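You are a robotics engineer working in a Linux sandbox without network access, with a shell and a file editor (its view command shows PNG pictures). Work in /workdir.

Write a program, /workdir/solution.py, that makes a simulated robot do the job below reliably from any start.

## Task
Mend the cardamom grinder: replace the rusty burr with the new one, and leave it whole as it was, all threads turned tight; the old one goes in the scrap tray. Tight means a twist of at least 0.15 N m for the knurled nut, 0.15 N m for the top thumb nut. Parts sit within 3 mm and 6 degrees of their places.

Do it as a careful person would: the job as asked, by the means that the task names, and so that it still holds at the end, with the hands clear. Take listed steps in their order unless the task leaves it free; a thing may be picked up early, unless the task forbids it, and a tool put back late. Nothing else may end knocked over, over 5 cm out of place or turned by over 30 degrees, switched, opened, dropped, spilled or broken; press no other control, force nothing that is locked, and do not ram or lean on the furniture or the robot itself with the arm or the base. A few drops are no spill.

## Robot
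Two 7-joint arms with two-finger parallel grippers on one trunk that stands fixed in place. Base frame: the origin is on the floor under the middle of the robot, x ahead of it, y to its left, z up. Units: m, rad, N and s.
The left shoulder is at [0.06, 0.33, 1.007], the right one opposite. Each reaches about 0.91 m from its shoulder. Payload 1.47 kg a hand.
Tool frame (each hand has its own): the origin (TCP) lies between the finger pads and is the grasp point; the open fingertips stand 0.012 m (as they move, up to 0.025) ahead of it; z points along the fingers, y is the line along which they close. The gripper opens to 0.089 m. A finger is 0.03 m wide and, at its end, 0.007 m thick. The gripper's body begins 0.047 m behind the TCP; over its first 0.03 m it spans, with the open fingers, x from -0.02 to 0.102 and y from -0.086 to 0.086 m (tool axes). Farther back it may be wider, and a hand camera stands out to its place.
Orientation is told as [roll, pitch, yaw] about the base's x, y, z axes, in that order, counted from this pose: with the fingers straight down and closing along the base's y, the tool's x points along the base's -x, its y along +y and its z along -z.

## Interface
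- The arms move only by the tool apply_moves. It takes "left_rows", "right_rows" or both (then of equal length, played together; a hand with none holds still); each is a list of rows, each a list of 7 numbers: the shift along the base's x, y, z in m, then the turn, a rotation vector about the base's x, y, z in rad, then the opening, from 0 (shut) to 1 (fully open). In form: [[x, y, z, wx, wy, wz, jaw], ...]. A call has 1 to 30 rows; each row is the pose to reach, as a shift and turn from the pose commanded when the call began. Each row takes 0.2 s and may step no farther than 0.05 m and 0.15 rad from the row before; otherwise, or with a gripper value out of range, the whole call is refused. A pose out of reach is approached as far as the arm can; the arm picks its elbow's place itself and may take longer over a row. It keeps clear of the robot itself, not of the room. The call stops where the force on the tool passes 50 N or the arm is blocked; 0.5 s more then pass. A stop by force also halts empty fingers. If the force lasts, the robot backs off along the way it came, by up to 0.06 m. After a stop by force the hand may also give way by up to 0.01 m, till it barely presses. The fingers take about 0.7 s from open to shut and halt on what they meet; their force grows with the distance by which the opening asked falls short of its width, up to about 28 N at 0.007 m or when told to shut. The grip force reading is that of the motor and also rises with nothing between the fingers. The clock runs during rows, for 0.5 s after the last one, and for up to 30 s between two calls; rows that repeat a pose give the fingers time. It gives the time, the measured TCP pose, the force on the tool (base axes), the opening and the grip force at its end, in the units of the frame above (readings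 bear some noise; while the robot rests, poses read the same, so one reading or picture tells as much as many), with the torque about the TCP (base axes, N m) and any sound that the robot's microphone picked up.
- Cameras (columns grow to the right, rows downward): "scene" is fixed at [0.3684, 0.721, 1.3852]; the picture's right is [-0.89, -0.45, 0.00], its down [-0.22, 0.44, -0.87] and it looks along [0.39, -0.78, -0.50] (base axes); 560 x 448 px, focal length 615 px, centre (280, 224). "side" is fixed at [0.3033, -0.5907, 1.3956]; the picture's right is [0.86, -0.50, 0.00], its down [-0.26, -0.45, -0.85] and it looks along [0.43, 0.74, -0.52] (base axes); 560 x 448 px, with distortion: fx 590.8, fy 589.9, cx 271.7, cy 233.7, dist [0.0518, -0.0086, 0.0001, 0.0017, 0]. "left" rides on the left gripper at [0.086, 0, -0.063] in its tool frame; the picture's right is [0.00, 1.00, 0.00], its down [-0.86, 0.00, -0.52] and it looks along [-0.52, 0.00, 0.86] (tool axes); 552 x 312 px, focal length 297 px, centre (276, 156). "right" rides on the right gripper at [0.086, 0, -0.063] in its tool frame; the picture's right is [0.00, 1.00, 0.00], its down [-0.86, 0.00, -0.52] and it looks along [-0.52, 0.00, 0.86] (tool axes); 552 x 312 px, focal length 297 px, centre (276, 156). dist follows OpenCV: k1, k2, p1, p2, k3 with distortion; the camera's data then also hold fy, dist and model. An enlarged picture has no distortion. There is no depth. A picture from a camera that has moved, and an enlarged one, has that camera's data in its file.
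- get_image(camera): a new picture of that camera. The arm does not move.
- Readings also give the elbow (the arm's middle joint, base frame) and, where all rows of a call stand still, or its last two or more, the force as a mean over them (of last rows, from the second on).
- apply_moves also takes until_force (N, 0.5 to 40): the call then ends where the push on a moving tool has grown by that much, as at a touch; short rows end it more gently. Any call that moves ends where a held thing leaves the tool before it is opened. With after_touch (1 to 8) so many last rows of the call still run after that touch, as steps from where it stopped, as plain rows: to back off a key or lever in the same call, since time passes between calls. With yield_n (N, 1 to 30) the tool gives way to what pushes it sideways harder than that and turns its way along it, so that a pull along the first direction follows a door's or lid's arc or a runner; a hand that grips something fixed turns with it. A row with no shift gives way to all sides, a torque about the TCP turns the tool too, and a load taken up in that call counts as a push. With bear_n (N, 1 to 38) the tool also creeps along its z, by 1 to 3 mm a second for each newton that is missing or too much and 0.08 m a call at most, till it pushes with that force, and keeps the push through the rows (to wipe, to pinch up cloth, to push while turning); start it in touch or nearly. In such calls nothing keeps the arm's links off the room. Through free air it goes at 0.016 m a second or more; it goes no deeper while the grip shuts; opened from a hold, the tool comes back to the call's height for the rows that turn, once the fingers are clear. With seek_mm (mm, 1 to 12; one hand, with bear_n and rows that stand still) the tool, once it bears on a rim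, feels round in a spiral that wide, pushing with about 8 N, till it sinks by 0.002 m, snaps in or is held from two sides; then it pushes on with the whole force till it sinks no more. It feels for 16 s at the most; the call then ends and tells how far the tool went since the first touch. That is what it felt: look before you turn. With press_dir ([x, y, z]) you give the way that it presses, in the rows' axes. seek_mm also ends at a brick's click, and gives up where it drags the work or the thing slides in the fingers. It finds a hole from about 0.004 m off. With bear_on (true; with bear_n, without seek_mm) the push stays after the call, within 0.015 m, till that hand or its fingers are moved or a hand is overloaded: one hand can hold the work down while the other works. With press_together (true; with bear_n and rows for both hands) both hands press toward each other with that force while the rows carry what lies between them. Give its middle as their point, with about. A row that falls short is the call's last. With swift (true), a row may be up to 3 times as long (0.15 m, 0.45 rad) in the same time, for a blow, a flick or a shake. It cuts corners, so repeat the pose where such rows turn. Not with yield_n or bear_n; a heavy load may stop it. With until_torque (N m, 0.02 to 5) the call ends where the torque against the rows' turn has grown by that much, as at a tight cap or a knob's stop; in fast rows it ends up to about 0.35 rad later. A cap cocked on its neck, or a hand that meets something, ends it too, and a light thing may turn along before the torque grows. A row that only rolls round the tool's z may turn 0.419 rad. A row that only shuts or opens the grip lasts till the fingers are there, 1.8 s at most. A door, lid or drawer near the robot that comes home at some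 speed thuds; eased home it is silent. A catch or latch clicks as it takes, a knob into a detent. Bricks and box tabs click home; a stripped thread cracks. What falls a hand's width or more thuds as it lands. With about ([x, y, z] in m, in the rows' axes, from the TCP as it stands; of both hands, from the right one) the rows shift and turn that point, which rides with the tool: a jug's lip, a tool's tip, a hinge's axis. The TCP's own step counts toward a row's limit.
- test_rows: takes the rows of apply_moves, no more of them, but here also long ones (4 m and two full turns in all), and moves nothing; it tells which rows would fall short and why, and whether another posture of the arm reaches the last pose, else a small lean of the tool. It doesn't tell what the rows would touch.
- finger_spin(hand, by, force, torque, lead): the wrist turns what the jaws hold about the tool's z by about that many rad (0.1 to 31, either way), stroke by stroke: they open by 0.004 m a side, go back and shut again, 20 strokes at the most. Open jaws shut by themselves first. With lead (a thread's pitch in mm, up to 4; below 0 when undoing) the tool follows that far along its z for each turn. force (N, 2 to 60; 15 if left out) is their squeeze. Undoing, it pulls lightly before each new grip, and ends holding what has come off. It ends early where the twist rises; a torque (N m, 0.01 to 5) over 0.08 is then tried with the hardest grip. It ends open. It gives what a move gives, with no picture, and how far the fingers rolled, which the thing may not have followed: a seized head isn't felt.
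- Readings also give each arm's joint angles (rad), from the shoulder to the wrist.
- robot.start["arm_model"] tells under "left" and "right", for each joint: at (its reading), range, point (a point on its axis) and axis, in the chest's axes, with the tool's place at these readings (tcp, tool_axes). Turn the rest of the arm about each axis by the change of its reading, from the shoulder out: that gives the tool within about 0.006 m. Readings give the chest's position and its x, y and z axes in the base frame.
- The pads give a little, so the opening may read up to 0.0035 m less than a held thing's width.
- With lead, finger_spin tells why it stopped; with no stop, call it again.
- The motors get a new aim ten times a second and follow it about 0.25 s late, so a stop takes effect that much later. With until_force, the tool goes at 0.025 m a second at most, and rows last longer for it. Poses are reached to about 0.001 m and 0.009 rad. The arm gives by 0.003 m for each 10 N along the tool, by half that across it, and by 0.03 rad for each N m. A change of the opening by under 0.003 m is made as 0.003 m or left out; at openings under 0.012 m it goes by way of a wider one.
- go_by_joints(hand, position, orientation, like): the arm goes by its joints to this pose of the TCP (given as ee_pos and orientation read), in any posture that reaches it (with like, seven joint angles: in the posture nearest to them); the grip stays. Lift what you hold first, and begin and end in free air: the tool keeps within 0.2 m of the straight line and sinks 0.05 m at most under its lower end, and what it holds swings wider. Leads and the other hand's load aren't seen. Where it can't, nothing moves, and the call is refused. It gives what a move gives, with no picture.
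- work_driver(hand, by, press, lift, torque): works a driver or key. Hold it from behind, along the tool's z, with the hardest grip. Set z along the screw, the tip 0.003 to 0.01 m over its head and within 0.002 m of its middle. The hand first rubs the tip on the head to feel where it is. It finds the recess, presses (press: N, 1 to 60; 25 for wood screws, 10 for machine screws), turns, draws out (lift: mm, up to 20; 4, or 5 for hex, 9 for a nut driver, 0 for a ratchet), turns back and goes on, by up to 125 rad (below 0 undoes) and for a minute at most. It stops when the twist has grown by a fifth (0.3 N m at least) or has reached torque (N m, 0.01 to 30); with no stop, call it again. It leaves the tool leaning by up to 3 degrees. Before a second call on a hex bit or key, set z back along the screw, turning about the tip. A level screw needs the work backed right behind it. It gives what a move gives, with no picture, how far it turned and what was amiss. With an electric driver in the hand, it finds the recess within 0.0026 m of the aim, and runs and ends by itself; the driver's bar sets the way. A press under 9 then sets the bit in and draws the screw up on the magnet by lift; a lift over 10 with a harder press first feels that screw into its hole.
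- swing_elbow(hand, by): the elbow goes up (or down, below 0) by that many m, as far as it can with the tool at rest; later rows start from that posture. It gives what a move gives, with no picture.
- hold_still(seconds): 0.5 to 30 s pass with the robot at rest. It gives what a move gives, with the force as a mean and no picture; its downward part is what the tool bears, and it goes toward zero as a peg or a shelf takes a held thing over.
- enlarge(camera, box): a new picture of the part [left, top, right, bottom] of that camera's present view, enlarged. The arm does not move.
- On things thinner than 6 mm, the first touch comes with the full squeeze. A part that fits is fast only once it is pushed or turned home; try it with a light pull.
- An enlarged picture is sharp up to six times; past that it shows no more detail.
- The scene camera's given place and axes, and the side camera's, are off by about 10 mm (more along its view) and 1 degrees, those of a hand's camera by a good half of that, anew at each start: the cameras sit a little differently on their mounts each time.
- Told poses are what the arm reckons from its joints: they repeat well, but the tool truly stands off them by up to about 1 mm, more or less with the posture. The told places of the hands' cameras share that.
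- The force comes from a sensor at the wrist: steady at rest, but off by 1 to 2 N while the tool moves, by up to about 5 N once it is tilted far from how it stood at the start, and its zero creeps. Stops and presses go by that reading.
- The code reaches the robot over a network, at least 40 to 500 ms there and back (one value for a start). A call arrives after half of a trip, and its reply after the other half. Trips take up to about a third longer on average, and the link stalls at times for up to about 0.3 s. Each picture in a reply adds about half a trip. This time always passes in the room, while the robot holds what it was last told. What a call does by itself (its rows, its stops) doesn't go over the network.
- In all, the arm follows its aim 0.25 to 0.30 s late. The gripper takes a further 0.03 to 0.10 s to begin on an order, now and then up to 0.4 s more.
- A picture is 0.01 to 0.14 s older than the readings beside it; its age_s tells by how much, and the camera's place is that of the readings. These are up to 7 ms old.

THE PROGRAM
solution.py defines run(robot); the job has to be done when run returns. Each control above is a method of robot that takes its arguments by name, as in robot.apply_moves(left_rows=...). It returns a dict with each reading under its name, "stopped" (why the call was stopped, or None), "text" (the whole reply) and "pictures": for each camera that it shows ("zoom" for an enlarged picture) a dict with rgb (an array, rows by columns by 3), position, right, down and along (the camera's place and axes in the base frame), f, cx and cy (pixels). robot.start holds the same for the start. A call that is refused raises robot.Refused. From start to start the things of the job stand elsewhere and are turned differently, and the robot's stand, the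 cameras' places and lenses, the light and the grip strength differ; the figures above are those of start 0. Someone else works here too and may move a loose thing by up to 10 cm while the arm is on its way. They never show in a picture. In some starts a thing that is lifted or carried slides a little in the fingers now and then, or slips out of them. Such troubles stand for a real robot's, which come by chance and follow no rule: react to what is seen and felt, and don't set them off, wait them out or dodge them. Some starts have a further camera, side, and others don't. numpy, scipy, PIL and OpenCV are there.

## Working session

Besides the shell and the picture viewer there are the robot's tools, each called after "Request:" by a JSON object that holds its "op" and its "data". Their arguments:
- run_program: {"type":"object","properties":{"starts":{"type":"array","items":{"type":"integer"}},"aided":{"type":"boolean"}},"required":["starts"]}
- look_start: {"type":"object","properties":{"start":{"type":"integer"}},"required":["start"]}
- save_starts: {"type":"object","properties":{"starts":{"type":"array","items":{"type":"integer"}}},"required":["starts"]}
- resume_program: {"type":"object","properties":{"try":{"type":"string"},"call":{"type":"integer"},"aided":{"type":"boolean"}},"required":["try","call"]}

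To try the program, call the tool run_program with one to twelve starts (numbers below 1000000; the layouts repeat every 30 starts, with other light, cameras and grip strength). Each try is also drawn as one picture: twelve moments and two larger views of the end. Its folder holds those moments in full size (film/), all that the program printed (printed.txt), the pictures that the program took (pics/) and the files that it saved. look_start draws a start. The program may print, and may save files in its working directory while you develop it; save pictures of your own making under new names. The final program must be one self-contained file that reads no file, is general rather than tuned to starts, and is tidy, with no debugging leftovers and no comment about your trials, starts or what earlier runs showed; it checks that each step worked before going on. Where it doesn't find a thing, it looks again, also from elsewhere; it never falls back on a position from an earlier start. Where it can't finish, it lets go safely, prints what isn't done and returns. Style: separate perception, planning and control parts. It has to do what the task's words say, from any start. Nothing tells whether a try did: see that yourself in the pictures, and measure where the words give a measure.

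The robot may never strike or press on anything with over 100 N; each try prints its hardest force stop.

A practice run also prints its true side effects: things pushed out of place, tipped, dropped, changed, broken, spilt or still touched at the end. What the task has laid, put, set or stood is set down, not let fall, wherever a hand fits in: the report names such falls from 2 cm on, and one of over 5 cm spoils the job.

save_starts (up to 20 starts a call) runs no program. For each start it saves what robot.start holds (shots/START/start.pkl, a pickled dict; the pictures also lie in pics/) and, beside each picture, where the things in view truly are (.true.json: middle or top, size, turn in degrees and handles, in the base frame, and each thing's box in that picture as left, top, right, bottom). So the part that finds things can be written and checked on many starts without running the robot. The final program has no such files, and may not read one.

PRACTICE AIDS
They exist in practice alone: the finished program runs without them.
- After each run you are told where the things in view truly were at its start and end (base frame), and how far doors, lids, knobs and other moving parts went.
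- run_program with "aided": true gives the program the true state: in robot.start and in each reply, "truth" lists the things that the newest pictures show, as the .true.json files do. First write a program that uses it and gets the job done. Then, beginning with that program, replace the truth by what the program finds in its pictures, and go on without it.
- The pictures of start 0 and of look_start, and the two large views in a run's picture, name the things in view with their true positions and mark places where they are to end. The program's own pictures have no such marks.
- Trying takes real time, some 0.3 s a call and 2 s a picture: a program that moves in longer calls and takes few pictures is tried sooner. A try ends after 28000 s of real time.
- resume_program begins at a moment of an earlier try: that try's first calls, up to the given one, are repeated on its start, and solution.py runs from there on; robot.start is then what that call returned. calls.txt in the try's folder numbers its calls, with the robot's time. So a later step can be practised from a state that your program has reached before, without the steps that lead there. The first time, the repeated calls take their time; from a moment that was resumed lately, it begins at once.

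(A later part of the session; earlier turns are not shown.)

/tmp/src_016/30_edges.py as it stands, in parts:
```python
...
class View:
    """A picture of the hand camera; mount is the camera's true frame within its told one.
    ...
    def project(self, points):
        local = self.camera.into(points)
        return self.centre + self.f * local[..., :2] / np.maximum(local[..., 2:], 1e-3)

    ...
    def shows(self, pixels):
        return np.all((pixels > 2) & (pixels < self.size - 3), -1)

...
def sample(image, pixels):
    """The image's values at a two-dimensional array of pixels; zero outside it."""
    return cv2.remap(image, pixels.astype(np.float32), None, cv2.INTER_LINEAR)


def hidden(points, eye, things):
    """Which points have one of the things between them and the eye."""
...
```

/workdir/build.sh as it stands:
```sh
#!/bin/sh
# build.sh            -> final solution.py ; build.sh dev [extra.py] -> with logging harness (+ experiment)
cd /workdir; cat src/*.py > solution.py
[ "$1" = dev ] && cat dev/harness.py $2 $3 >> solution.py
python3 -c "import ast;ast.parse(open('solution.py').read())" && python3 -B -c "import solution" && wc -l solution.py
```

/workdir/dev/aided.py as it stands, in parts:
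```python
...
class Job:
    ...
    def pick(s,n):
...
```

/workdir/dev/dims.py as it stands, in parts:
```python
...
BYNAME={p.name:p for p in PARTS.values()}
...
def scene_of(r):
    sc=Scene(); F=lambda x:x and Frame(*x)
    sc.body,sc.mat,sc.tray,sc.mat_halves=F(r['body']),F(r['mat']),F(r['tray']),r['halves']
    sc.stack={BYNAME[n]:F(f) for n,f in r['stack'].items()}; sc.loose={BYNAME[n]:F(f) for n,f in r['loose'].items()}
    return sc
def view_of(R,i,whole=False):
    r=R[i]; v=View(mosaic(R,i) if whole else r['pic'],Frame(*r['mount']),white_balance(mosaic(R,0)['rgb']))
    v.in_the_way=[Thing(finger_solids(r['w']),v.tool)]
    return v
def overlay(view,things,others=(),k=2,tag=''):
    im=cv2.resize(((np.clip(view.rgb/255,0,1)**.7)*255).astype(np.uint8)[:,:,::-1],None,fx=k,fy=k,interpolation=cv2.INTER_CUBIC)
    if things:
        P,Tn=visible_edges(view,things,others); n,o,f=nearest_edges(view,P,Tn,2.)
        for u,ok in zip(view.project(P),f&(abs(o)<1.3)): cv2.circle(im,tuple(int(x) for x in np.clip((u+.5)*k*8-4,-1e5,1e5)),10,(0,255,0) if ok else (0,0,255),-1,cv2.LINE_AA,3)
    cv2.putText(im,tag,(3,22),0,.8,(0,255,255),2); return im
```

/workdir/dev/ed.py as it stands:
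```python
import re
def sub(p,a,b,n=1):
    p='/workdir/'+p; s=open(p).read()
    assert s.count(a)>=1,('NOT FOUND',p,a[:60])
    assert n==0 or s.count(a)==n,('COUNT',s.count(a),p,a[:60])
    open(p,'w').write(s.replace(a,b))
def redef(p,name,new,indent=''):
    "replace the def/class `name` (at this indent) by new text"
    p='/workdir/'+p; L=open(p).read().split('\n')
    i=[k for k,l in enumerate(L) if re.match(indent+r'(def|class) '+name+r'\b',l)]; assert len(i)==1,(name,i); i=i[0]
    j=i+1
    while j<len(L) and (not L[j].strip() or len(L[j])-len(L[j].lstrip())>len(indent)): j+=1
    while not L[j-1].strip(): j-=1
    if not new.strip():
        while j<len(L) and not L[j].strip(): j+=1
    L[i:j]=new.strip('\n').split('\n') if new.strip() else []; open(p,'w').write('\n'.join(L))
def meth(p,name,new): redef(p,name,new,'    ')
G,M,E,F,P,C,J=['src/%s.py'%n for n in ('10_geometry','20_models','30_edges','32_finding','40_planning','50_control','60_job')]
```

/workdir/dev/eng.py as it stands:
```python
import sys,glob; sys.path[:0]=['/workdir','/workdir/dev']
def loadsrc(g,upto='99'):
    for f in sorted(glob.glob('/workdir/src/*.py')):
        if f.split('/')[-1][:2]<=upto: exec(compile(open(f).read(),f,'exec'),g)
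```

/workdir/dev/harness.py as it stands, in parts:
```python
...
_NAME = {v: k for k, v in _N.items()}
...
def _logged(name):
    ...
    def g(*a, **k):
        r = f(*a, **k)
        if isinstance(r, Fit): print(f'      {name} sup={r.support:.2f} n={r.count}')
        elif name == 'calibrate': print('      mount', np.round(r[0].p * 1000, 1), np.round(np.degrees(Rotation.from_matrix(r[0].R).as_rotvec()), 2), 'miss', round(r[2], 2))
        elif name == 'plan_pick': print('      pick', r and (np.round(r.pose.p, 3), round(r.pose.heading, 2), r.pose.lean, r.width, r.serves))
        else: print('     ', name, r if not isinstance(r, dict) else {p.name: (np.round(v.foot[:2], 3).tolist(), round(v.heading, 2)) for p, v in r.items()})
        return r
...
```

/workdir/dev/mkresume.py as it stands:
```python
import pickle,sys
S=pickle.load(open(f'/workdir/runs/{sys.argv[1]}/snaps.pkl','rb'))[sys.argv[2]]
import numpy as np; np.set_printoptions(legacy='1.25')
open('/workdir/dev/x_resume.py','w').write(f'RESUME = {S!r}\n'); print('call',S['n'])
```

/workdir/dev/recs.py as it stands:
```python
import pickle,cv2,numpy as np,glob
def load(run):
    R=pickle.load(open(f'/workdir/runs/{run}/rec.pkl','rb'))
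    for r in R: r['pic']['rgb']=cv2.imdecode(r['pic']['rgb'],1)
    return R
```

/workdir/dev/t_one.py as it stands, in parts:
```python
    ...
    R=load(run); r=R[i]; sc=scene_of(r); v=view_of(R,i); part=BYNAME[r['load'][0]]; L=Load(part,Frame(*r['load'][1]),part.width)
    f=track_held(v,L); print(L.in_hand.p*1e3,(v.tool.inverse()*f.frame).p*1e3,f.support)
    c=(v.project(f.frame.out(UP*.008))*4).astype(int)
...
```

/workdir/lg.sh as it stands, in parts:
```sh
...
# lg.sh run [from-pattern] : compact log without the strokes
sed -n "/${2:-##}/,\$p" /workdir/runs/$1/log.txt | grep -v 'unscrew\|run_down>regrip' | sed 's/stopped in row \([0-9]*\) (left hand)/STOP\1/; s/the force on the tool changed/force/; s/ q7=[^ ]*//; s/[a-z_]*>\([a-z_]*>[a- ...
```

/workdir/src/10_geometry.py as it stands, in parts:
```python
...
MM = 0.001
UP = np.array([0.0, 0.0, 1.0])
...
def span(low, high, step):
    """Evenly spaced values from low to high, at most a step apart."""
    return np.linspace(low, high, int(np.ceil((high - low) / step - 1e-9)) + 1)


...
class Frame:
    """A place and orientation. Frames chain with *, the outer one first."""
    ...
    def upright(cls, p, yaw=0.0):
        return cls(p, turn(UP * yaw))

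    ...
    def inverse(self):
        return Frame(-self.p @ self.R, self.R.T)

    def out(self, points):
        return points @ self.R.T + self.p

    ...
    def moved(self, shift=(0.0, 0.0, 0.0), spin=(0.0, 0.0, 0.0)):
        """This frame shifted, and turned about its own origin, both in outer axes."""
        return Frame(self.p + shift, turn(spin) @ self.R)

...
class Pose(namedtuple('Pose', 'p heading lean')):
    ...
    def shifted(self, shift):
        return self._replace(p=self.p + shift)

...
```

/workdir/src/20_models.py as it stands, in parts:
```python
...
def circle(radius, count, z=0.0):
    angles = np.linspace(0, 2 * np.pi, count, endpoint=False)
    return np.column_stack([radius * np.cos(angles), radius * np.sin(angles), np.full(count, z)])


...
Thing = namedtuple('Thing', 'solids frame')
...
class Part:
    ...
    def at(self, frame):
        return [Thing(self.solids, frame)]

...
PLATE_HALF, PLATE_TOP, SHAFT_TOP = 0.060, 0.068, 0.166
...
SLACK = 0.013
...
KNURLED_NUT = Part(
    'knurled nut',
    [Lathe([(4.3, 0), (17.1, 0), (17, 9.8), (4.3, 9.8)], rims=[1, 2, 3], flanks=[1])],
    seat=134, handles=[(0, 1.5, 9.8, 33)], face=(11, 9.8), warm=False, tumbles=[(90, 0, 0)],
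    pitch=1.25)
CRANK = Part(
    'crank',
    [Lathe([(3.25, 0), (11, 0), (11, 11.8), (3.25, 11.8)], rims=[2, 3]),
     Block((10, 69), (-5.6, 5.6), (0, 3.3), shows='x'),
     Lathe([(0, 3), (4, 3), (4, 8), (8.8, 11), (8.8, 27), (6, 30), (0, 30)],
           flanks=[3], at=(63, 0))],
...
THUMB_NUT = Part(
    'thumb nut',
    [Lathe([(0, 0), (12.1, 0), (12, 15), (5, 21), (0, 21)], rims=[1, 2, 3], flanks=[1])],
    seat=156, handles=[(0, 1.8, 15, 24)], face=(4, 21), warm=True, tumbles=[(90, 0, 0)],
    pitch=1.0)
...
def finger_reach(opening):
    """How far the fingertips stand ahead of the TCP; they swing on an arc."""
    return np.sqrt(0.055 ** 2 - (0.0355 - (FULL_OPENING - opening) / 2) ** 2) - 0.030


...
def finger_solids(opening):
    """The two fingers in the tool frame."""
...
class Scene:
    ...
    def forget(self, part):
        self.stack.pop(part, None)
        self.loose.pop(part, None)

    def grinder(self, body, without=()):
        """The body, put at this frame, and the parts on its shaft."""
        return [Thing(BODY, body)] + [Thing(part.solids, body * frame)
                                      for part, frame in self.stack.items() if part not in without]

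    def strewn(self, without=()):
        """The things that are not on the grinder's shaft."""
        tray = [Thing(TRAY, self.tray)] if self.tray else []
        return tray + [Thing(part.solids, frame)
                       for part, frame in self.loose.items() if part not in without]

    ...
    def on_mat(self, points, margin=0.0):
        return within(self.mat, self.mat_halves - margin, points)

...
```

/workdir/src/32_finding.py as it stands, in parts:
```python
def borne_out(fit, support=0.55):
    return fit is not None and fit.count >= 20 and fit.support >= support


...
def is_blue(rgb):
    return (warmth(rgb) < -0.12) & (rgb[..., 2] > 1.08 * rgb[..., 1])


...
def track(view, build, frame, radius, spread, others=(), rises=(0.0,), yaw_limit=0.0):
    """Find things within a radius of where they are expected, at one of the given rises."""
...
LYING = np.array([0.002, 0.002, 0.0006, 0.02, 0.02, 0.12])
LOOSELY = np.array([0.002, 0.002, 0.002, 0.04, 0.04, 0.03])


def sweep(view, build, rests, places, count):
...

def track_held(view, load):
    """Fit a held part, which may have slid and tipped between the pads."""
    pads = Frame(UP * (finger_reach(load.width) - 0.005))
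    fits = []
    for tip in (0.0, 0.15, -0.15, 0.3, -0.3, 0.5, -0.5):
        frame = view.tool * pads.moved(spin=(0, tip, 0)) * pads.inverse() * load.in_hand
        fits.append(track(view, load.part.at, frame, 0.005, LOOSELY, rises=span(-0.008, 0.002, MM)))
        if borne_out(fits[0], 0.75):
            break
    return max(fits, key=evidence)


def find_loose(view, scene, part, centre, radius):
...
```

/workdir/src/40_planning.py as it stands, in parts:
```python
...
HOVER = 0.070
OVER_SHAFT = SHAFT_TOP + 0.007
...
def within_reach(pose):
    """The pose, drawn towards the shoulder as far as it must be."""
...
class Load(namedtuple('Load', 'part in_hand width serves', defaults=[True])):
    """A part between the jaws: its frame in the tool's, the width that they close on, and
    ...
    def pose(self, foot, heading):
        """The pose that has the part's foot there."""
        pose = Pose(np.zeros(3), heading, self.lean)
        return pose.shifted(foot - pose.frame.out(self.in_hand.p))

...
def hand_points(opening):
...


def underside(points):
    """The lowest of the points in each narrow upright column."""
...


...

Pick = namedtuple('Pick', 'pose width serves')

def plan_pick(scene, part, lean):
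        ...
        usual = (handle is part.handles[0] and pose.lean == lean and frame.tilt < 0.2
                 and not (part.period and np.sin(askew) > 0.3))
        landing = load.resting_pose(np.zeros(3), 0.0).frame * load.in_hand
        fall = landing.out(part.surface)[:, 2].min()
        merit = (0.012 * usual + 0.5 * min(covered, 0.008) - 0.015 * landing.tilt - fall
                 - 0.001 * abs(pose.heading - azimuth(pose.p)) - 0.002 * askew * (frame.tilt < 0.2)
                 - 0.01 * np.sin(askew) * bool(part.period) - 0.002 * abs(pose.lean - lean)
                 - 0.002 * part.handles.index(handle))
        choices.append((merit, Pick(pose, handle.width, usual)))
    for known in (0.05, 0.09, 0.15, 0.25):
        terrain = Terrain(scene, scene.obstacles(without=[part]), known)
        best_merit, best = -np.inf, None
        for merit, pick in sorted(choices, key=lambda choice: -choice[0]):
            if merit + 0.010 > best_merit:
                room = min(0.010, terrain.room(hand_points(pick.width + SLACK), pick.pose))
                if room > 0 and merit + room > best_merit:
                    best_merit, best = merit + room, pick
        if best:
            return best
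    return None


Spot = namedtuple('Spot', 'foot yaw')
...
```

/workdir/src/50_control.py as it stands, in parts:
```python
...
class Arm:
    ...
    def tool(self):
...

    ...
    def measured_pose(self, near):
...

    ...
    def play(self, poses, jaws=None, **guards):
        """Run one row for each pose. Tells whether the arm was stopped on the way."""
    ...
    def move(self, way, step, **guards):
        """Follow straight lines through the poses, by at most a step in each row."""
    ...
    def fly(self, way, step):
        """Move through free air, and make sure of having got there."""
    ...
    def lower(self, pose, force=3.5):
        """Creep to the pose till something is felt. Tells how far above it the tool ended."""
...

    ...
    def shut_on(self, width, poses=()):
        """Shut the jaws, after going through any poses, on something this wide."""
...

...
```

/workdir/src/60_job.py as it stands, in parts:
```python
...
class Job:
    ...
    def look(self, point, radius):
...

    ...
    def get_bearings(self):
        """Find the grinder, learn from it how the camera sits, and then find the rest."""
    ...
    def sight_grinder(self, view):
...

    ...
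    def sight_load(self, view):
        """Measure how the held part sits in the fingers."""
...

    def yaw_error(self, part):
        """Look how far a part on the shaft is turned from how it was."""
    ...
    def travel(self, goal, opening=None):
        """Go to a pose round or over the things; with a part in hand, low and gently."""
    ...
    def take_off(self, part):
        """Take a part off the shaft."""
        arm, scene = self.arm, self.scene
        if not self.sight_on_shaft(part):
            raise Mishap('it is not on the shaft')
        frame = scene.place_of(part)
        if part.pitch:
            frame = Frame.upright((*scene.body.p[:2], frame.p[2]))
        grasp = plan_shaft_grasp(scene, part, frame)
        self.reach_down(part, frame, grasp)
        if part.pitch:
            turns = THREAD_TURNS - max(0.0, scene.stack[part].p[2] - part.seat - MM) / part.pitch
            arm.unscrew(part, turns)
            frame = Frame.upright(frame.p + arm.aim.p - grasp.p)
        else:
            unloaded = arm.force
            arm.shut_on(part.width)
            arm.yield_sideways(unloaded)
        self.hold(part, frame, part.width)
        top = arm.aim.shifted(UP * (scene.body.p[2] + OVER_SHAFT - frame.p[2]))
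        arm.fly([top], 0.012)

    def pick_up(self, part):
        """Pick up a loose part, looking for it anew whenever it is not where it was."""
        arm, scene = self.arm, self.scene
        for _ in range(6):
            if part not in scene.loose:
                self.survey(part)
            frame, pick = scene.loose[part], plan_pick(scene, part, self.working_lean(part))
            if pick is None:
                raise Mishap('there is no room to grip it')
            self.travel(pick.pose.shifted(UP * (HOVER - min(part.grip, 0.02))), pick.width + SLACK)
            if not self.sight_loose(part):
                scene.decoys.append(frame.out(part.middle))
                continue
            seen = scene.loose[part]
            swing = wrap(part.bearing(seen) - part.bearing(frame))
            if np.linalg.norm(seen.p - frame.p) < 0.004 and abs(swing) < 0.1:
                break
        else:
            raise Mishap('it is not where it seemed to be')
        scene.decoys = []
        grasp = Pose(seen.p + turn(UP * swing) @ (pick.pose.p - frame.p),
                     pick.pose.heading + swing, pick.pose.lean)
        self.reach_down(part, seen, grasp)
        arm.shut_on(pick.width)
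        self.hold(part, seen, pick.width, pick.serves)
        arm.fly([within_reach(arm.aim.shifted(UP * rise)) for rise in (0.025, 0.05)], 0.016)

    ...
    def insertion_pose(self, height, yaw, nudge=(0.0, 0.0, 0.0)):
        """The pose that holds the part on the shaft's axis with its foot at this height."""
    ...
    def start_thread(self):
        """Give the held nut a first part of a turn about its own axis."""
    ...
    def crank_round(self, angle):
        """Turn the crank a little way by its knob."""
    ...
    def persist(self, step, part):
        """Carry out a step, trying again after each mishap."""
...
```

View /tmp/o.png

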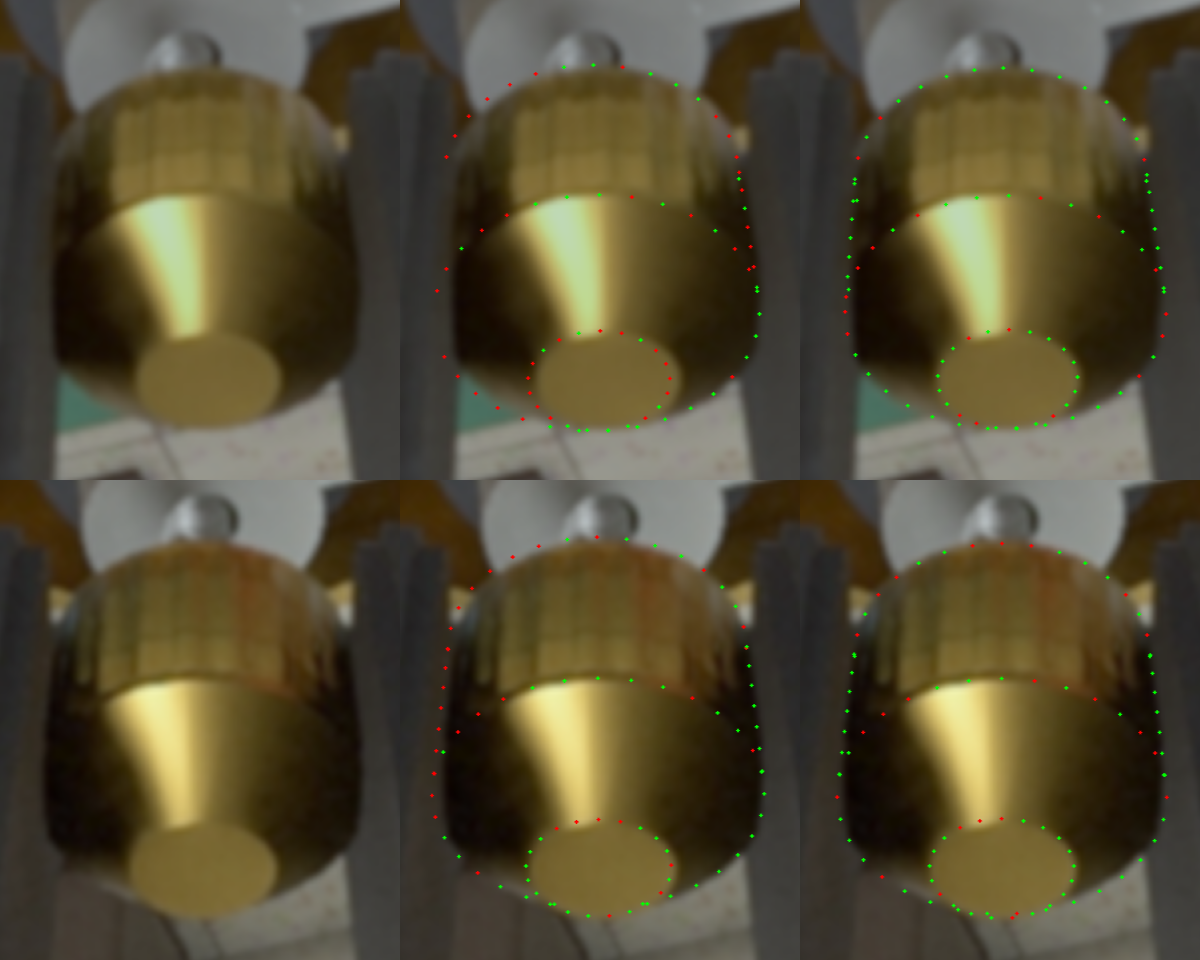

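```bash
cd /workdir; cat > /tmp/e3.py <<'EOF'
import sys; sys.path.insert(0,'dev')
from ed import *
redef(F,'track_held','''
def track_held(view, load):
    """Fit a held part, which may have slid and tipped between the pads. They hide its flanks."""
    fingers = [Thing(finger_solids(load.width - 0.004), view.tool)]
    rises = span(-0.008, 0.002, MM / 2)
    fits = [track(view, load.part.at, view.tool * load.in_hand, 0.0, HELD, fingers, rises)]
    pads = Frame(UP * (finger_reach(load.width) - 0.005))
    for tip in () if borne_out(fits[0], 0.7) else (0.0, 0.15, -0.15, 0.3, -0.3, 0.5, -0.5):
        frame = view.tool * pads.moved(spin=(0, tip, 0)) * pads.inverse() * load.in_hand
        fits.append(track(view, load.part.at, frame, 0.005, LOOSELY, fingers, rises[::2]))
    return max(fits, key=evidence)
''')
sub(F,"LOOSELY = np.array([0.002, 0.002, 0.002, 0.04, 0.04, 0.03])\n","LOOSELY = np.array([0.002, 0.002, 0.002, 0.04, 0.04, 0.03])\nHELD = np.array([0.0002, 0.0002, 0.002, 0.01, 0.01, 0.03])\n")
meth(J,'hold','''
    def hold(self, part, frame, handle, serves=True):
        """Note a part as held; the jaws have brought its handle to their middle."""
        self.scene.forget(part)
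        if not part.period and frame.tilt < 0.2:
            frame = frame.moved(spin=UP * (self.arm.aim.heading - frame.yaw))
        in_hand = self.arm.tool.inverse() * frame
        aside = in_hand.out(np.array([handle.x, 0, (handle.low + handle.high) / 2]))[1]
        self.load = Load(part, in_hand.moved((0, -aside, 0)), handle.width, serves)
''')
sub(J,"self.hold(part, frame, part.width)","self.hold(part, frame, part.handles[0])")
sub(J,"self.hold(part, seen, pick.width, pick.serves)","self.hold(part, seen, pick.handle, pick.serves)")
sub(J,"arm.shut_on(pick.width)","arm.shut_on(pick.handle.width)")
sub(J,"""            self.travel(pick.pose.shifted(UP * (HOVER - min(part.grip, 0.02))), pick.width + SLACK)""",
"""            hover = pick.pose.shifted(UP * (HOVER - min(part.grip, 0.02)))
            self.travel(hover, pick.handle.width + SLACK)""")
sub(P,"Pick = namedtuple('Pick', 'pose width serves')","Pick = namedtuple('Pick', 'pose handle serves')")
sub(P,"Pick(pose, handle.width, usual)","Pick(pose, handle, usual)")
sub(P,"hand_points(pick.width + SLACK)","hand_points(pick.handle.width + SLACK)")
sub('dev/harness.py',"r.pose.lean, r.width, r.serves","r.pose.lean, float(r.handle.width), r.serves")
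EOF
python3 /tmp/e3.py; cd dev; cat > t_held.py <<'EOF'
from dims import *
import glob,os
for run in sys.argv[1:]:
    R=load(run)
    for i,r in enumerate(R):
        if not r['load'] or r['tag'].split('>')[-1] not in ('put_on','set_down'): continue
        v=View(r['pic'],Frame(*r['mount']),1.0); v.in_the_way=[Thing(finger_solids(r['w']),v.tool)]
        part=BYNAME[r['load'][0]]; ih=Frame(*r['load'][1]); ih=ih.moved((0,-ih.out(UP*(part.handles[0].low+part.handles[0].high)/2)[1],0)); L=Load(part,ih,part.width)
        f=track_held(v,L); n=v.tool.inverse()*f.frame
        print(run[4:],i,r['tag'].split('>')[-1],part.name,np.round(ih.p*1e3,1),np.round((n.p-ih.p)*1e3,1),f'tilt {np.degrees(f.frame.tilt):.1f} sup {f.support:.2f} {f.count}')
EOF
python3 t_held.py 023_start5 023_start23 023_start0 016_start1 | sort -k3,4 -s
```

```text
start5 40 put_on crank [-0.2  0.  26.8] [-0.  -0.  -0.1] tilt 0.7 sup 0.92 73
start23 54 put_on crank [-0.6 -0.  27.2] [ 0.  -0.  -0.5] tilt 0.7 sup 0.97 67
start5 30 put_on grinding ring [-20.8   0.   32.8] [-0.4  0.   0.6] tilt 0.0 sup 0.85 87
start23 35 put_on grinding ring [-20.9  -0.1  32.2] [ 0.1  0.  -0. ] tilt 0.2 sup 0.84 103
start1 33 put_on grinding ring [-19.7  -0.   33.1] [ 0.2 -0.  -0.2] tilt 0.7 sup 0.86 90
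start5 33 put_on hopper [-10.4  -0.3  66.5] [-0.2  0.   0.7] tilt 1.0 sup 0.99 132
start23 44 put_on hopper [-0.2  0.1 64.8] [ 0.1 -0.   0.5] tilt 0.0 sup 0.86 117
start1 36 put_on hopper [-0.3 -0.1 66. ] [-0.  -0.1  0.9] tilt 0.5 sup 0.97 119
start5 36 put_on knurled nut [ 0.1 -0.  25.8] [-0.1  0.  -0.9] tilt 0.0 sup 0.81 64
start23 47 put_on knurled nut [-0.  -0.  25.8] [0.  0.  0.2] tilt 0.6 sup 0.75 64
start1 39 put_on knurled nut [-0.1 -0.  26. ] [ 0. -0.  0.] tilt 0.0 sup 0.83 64
start5 27 put_on new burr [-25.8   0.   42. ] [-0.1 -0.   0.1] tilt 0.5 sup 1.00 46
start23 27 put_on new burr [-26.6  -0.   42.3] [-0.2 -0.   0.2] tilt 0.2 sup 1.00 47
start23 32 put_on new burr [-26.2   0.   41.8] [-2.7 -0.   3.3] tilt 0.0 sup 1.00 49
start1 30 put_on new burr [-26.4  -0.1  41.7] [-0.4 -0.   0.5] tilt 0.0 sup 1.00 49
start5 43 put_on thumb nut [-0.6  0.  27.1] [-0.   0.   0.1] tilt 0.0 sup 0.82 55
start5 53 put_on thumb nut [-0.7  0.  27.2] [-0.   0.  -0.2] tilt 0.0 sup 0.76 55
start23 57 put_on thumb nut [-0.3  0.  26.9] [-0.  -0.  -0.2] tilt 0.0 sup 0.70 53
start5 12 set_down crank [ 0.5 -0.1 27.7] [-0.  -0.1 -0.5] tilt 0.4 sup 0.82 79
start23 12 set_down crank [ 0.4  0.  26.8] [-0.2 -0.   0.6] tilt 0.0 sup 0.97 78
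start0 12 set_down crank [ 0.6  0.1 27.1] [-0.4  0.   0.7] tilt 0.4 sup 0.92 78
start1 12 set_down crank [-0.1  0.  26.4] [-0.1 -0.1  1.3] tilt 0.5 sup 0.97 78
start5 21 set_down grinding ring [-20.3  -0.2  33.7] [-2.2  0.2  0.3] tilt 1.4 sup 0.96 84
start23 21 set_down grinding ring [-20.4   0.3  32.3] [-0.8  0.   1.3] tilt 1.1 sup 0.95 76
start1 21 set_down grinding ring [-20.7  -0.   32.7] [-0.2  0.   0.5] tilt 0.0 sup 0.95 110
start5 18 set_down hopper [-10.1  -0.   65.4] [-0.4 -0.   1.7] tilt 0.9 sup 0.98 118
start23 18 set_down hopper [-0.1 -0.2 64.7] [0.1 0.1 0.3] tilt 0.4 sup 0.97 116
start0 18 set_down hopper [-10.6  -0.1  66.2] [-0.1  0.1  0.5] tilt 0.0 sup 1.00 98
start0 19 set_down hopper [-10.9  -0.1  66.6] [-0.   0.1  0. ] tilt 0.0 sup 0.99 98
start0 20 set_down hopper [-10.9  -0.   66.6] [ 0.  0. -0.] tilt 0.0 sup 0.98 97
start0 21 set_down hopper [-10.7   0.   66.8] [-0.  0.  0.] tilt 0.0 sup 0.99 97
start1 18 set_down hopper [-0.5  0.1 65.4] [ 0.  -0.   0.3] tilt 0.0 sup 0.96 101
start5 15 set_down knurled nut [-0.2  0.  25.6] [-0.   0.   2.2] tilt 0.0 sup 0.97 64
start23 15 set_down knurled nut [-0.4 -0.  26.4] [0.  0.  1.4] tilt 0.0 sup 0.94 64
start0 15 set_down knurled nut [ 0.8  0.  26.3] [-0.1  0.1 -0.2] tilt 0.7 sup 0.83 64
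start1 15 set_down knurled nut [ 0.1  0.  26. ] [-0.1 -0.   0.7] tilt 0.3 sup 0.98 64
start1 27 set_down new burr [-11.   -0.   44.3] [-0.5 -0.   2.1] tilt 0.7 sup 0.97 37
start5 24 set_down rusty burr [-26.5   0.1  42. ] [-0.6 -0.   0.6] tilt 0.4 sup 0.93 44
start23 24 set_down rusty burr [-26.    0.1  42.1] [ 0.3  0.  -0.5] tilt 0.6 sup 0.98 49
start1 24 set_down rusty burr [-26.9   0.1  42. ] [-1.  -0.   1.3] tilt 0.0 sup 0.96 49
start5 9 set_down thumb nut [ 0.  0. 27.] [-0.   0.  -0.7] tilt 0.0 sup 0.89 55
start5 50 set_down thumb nut [-14.9  -0.1  27.2] [-0.8 -0.   0.5] tilt 0.0 sup 0.98 48
start23 9 set_down thumb nut [-0.4  0.  26.6] [-0.   0.   4.8] tilt 0.7 sup 0.84 57
start0 9 set_down thumb nut [ 0.1  0.  26.9] [0.1 0.  9.6] tilt 0.0 sup 0.78 59
start1 9 set_down thumb nut [-0.4  0.  27.9] [-0.1 -0.  -0.6] tilt 0.5 sup 0.80 55
```

```bash
cd /workdir; for s in 0 23; do sed -n '/## remove thumb/,/## remove crank/p' runs/023_start$s/log.txt | grep -v regrip | sed 's/  */ /g; s/, / /g; s/ q7=[^ ]*//; s/\([^0-9]\)0\./\1./g; s/[a-z_]*>\([a-z_]*>[a-z_]* \)/\1/; s/[a-z_]*>\([a-z_]*>[a-z_]* \)/\1/;s/[a-z_]*>\([a-z_]*>[a-z_]* \)/\1/' | grep ' t=' | cut -c1-150 | sed -n '3,22p'; echo; done
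```

```text
18 t=28.1 reach_down>lower r8 p=[.7277 .1362 .9193] F=[.3 .0 .5] Mz=.0 w=.0372 
20 t=34.6 take_off>unscrew r14 p=[.7282 .1359 .9201] F=[1.0 .3 1.0] Mz=.01 w=.0237 crank[.699 .124 .895]y-156t2 d nut[.728 .136 .876]y-127t0 b nut[.72
22 t=42.7 take_off>unscrew r14 p=[.728 .1362 .9209] F=[.5 .2 .6] Mz=.01 w=.0237 crank[.699 .124 .895]y-156t4 b nut[.728 .136 .905]y147t0 
24 t=48.2 unscrew>yield_sideways r1 p=[.7283 .1364 .9208] F=[.4 .9 .2] Mz=-.02 w=.0239 
25 t=51.9 take_off>unscrew r14 p=[.7284 .136 .9214] F=[-1.4 .6 .3] Mz=-.03 w=.0239 crank[.699 .124 .894]y-156t6 b nut[.728 .136 .906]y101t0 
27 t=60.1 take_off>unscrew r14 p=[.7285 .1359 .9225] F=[.4 -.1 .3] Mz=-.03 w=.0239 crank[.699 .124 .894]y-156t7 b nut[.728 .136 .907]y57t0 
29 t=68.2 take_off>unscrew r14 p=[.7281 .136 .9237] F=[.5 .8 .5] Mz=-.01 w=.0237 b nut[.728 .136 .908]y12t0 
31 t=76.5 take_off>unscrew r14 p=[.7284 .1359 .9241] F=[-.6 .2 .1] Mz=-.03 w=.0237 b nut[.728 .136 .908]y-33t0 
33 t=84.6 take_off>unscrew r14 p=[.7284 .1361 .9257] F=[-.1 .2 1.1] Mz=-.01 w=.0237 crank[.699 .124 .894]y-157t7 b nut[.728 .136 .909]y-77t0 
35 t=92.7 take_off>unscrew r14 p=[.7285 .1365 .9262] F=[-.1 .3 .1] Mz=-.02 w=.0237 crank[.699 .124 .894]y-157t7 b nut[.728 .136 .91]y-122t0 
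36 t=94.3 take_off>unscrew r5 p=[.7286 .1366 .9313] F=[.2 .3 -.4] Mz=-.02 w=.0237 b nut[.729 .136 .916]y-122t0 
37 t=95.2 remove>take_off r1 p=[.7286 .1365 .9365] F=[-.1 .2 -.7] Mz=-.01 w=.0237 b nut[.728 .136 .921]y-122t0 
38 t=100.6 set_down>travel r19 p=[.6041 .2832 .8258] F=[-.1 .2 -.6] Mz=-.02 w=.0239 b nut[.607 .283 .802]y106t1 cpu=1.0
40 t=102.1 set_down>travel r2 p=[.624 .2848 .7842] F=[.0 .0 -.6] Mz=-.02 w=.0237 b nut[.626 .285 .761]y116t0 
41 t=104.1 set_down>lower r6 p=[.6237 .2846 .7709] F=[.3 .3 .2] Mz=-.01 w=.0237 b nut[.626 .284 .748]y116t0 stopped in row 6 (left hand): the force on
42 t=105.1 let_go>open r1 p=[.6237 .2846 .771] F=[.1 .3 .2] Mz=-.01 w=.0364 b nut[.626 .285 .747]y116t0 
43 t=106.4 set_down>rise r2 p=[.6228 .2844 .821] F=[-.3 .3 .4] Mz=-.01 w=.0364 

18 t=29.0 reach_down>lower r8 p=[.6218 .1237 .9192] F=[.0 .0 .2] Mz=.0 w=.0372 
20 t=35.6 take_off>unscrew r14 p=[.6212 .1241 .9206] F=[-.7 .3 -.3] Mz=-.02 w=.0237 body[.621 .125 .82]y-76t0 ring[.621 .125 .816]y-76t0 opper[.621 .1
22 t=43.8 take_off>unscrew r14 p=[.6214 .1239 .9209] F=[.0 -.6 -2.7] Mz=-.01 w=.0237 crank[.613 .095 .895]y-104t4 b nut[.621 .125 .905]y-165t0 
24 t=52.0 take_off>unscrew r14 p=[.6216 .1239 .9217] F=[-.3 .3 -1.4] Mz=-.01 w=.0237 crank[.613 .095 .894]y-104t6 b nut[.621 .125 .906]y147t0 
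26 t=60.2 take_off>unscrew r14 p=[.6218 .1235 .9227] F=[-.4 .0 -.3] Mz=.0 w=.0237 crank[.613 .095 .894]y-105t6 b nut[.621 .125 .907]y98t0 
28 t=68.5 take_off>unscrew r14 p=[.6217 .1236 .9243] F=[-.9 -.6 -.1] Mz=-.01 w=.0239 crank[.613 .095 .894]y-105t7 b nut[.621 .125 .908]y49t0 
30 t=76.7 take_off>unscrew r14 p=[.621 .1241 .9244] F=[-.1 -.1 -2.2] Mz=.01 w=.0239 b nut[.621 .125 .908]y1t0 
32 t=85.2 take_off>unscrew r14 p=[.6221 .1236 .9258] F=[.0 .1 -.8] Mz=.0 w=.0239 b nut[.621 .125 .909]y-49t0 
34 t=93.4 take_off>unscrew r14 p=[.6215 .124 .927] F=[-.3 .3 -.1] Mz=.0 w=.0237 b nut[.621 .125 .911]y-98t0 
35 t=95.1 take_off>unscrew r5 p=[.6213 .1241 .9311] F=[.0 -.1 -.8] Mz=.0 w=.0237 b nut[.621 .125 .91]y-98t0 
36 t=96.0 remove>take_off r1 p=[.6215 .1234 .9376] F=[-.3 .0 -.4] Mz=.0 w=.0237 b nut[.621 .124 .916]y-98t0 
37 t=105.4 set_down>travel r22 p=[.5371 -.0112 .8274] F=[.4 -.2 -.7] Mz=-.01 w=.0237 b nut[.537 -.01 .806]y107t0 cpu=4.3
39 t=107.0 set_down>travel r3 p=[.5565 -.0169 .7832] F=[.1 .0 -.6] Mz=.01 w=.0237 b nut[.556 -.016 .762]y107t0 
40 t=109.0 set_down>lower r6 p=[.5564 -.0172 .769] F=[-.1 -.1 .1] Mz=.01 w=.0237 b nut[.556 -.016 .748]y107t0 stopped in row 6 (left hand): the force 
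41 t=110.3 let_go>open r1 p=[.5564 -.0172 .769] F=[-.1 -.2 -.1] Mz=.01 w=.0369 b nut[.556 -.016 .747]y107t0 
42 t=112.1 set_down>rise r5 p=[.5559 -.0169 .9062] F=[-.7 .5 -.3] Mz=.0 w=.0369 
```

```bash
cd /workdir; sed -i 's/rises = span(-0.008, 0.002, MM \/ 2)/rises = span(-0.012, 0.002, MM \/ 2)/' src/32_finding.py; python3 dev/mkresume.py 023_start5 'fit thumb nut'; cat > dev/x_thread.py <<'EOF'

def _say(j, tag):
    T = j.arm.robot.T; a = j.arm
    print('STEPS', tag, 'tool', np.round(a.tool.p*1e3, 1), 'foot', np.round((j.scene.body.inverse()*a.tool*j.load.in_hand).p*1e3, 1), 'F', a.force, f'Mz={a.twist}', T[_NAME[THUMB_NUT]]['centre'], T[_NAME[THUMB_NUT]]['yaw'], T[_NAME[THUMB_NUT]]['tilt'], T[_NAME[None]]['centre'],
          [l[:260] for l in a.reading['text'].split('\n') if l and not l.startswith(('left', 'right_', 'time', 'chest'))])
def _work(j):
    j.get_bearings(); a = j.arm; N = THUMB_NUT; sc = j.scene
    j.pick_up(N); yaw = 0
    j.travel(j.insertion_pose(OVER_SHAFT + 0.002, yaw))
    view = j.look(sc.body.p + UP * 0.15, 0.06); j.sight_load(view); j.sight_grinder(view)
    def off():
        load = j.load; foot = (a.aim.frame * load.in_hand).p
        a.move([load.pose(foot, a.aim.heading + x) for x in span(0, 1.6, 0.25)], 0.003)
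        a.move([a.aim.shifted(UP * .006)], .002, until_force=5); _say(j, 'off')
    for dx, dy in ((0, 0), (.7, 0), (-.7, 0), (0, .8), (0, -.8), (1.4, 0), (-1.4, 0), (0, 1.5)):
        n = np.array([dx, dy, 0]) * MM
        a.fly([within_reach(j.insertion_pose(SHAFT_TOP + 0.004, yaw, n))], 0.012)
        a.lower(j.insertion_pose(.159, yaw, n)); _say(j, f'--- {dx} {dy} lower')
        j.start_thread(); _say(j, 'turned')
        low = a.aim; held = a.move([low.shifted(UP * .003)], .001, until_force=4); _say(j, f'pull {held}')
        if held: a.move([low], .002); off()
    for dx, dy in ((2.5, 0), (0, 0), (-1, -1.5)):
        n = np.array([dx, dy, 0]) * MM
        a.fly([within_reach(j.insertion_pose(SHAFT_TOP + 0.002, yaw, n))], 0.012)
        a.play([a.aim] * 2, bear_n=8, seek_mm=4); a.aim = a.measured_pose(a.aim); _say(j, f'--- seek {dx} {dy} t={a.reading["time"]}')
        j.start_thread(); _say(j, 'turned')
        low = a.aim; held = a.move([low.shifted(UP * .003)], .001, until_force=4); _say(j, f'pull {held}')
        if held: a.move([low], .002); off()
    a.fly([within_reach(j.insertion_pose(OVER_SHAFT, yaw))], 0.012)
    j.persist(j.fit, N)
    j.crank_round(.12); print('STEPS err', j.yaw_error(CRANK), a.robot.T[_NAME[CRANK]]['yaw'], a.robot.T[_NAME[N]]['yaw'], a.robot.T[_NAME[KNURLED_NUT]]['yaw'])
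    j.crank_round(-.12); print('STEPS err', j.yaw_error(CRANK), a.robot.T[_NAME[CRANK]]['yaw'], a.robot.T[_NAME[N]]['yaw'], a.robot.T[_NAME[KNURLED_NUT]]['yaw'])
Job.work = _work
EOF
./build.sh dev dev/x_resume.py dev/x_thread.py
```

```text
call 238
2085 solution.py
```

Request:
{"op": "resume_program", "data": {"try": "023_start5", "call": 238, "aided": true}}

```text
start 5: the program ran to its end; ended at 573 s after 44 calls; force stops 0; side effects: none; picture: runs/024_start5/film.png
truly, at the start (base frame, m): cardamom grinder body middle [0.714, 0.099, 0.82], turned -75.0 degrees; new burr middle [0.579, -0.017, 0.752], turned 69.0 degrees; grinding ring middle [0.714, 0.099, 0.816], turned -75.0 degrees; grinder hopper middle [0.714, 0.099, 0.842], turned -75.0 degrees; grinder crank middle [0.706, 0.069, 0.896], turned -105.0 degrees; knurled nut middle [0.714, 0.099, 0.876], turned -75.0 degrees; top thumb nut middle [0.714, 0.099, 0.903], turned -75.0 degrees; rusty burr middle [0.714, 0.099, 0.82], turned -75.0 degrees; scrap top [0.605, -0.137, 0.741], turned -164.0 degrees; small tea glass middle [0.56, 0.355, 0.764], turned -90.0 degrees; small tea glass middle [0.56, 0.44, 0.764], turned -90.0 degrees; small tea glass middle [0.65, 0.355, 0.764], turned -90.0 degrees
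truly, at the end (base frame, m): cardamom grinder body middle [0.715, 0.098, 0.82], turned -75.0 degrees; new burr middle [0.716, 0.098, 0.82], turned 78.0 degrees; grinding ring middle [0.716, 0.098, 0.816], turned -74.0 degrees; grinder hopper middle [0.716, 0.098, 0.842], turned -75.0 degrees; grinder crank middle [0.711, 0.067, 0.894], turned -97.0 degrees; knurled nut middle [0.715, 0.098, 0.876], turned 122.0 degrees; top thumb nut middle [0.587, 0.062, 0.747], turned 117.0 degrees; rusty burr middle [0.606, -0.136, 0.756], turned -94.0 degrees; scrap top [0.605, -0.137, 0.741], turned -164.0 degrees; dry tag middle [0.56, -0.468, 0.767], turned 0.0 degrees; clean tag middle [0.56, -0.508, 0.767], turned 0.0 degrees; tag block middle [0.56, -0.488, 0.735], turned -90.0 degrees
Stopped: the hand met something on its way.
Not done: fit the thumb nut, check the rusty burr.
t =572.8
```

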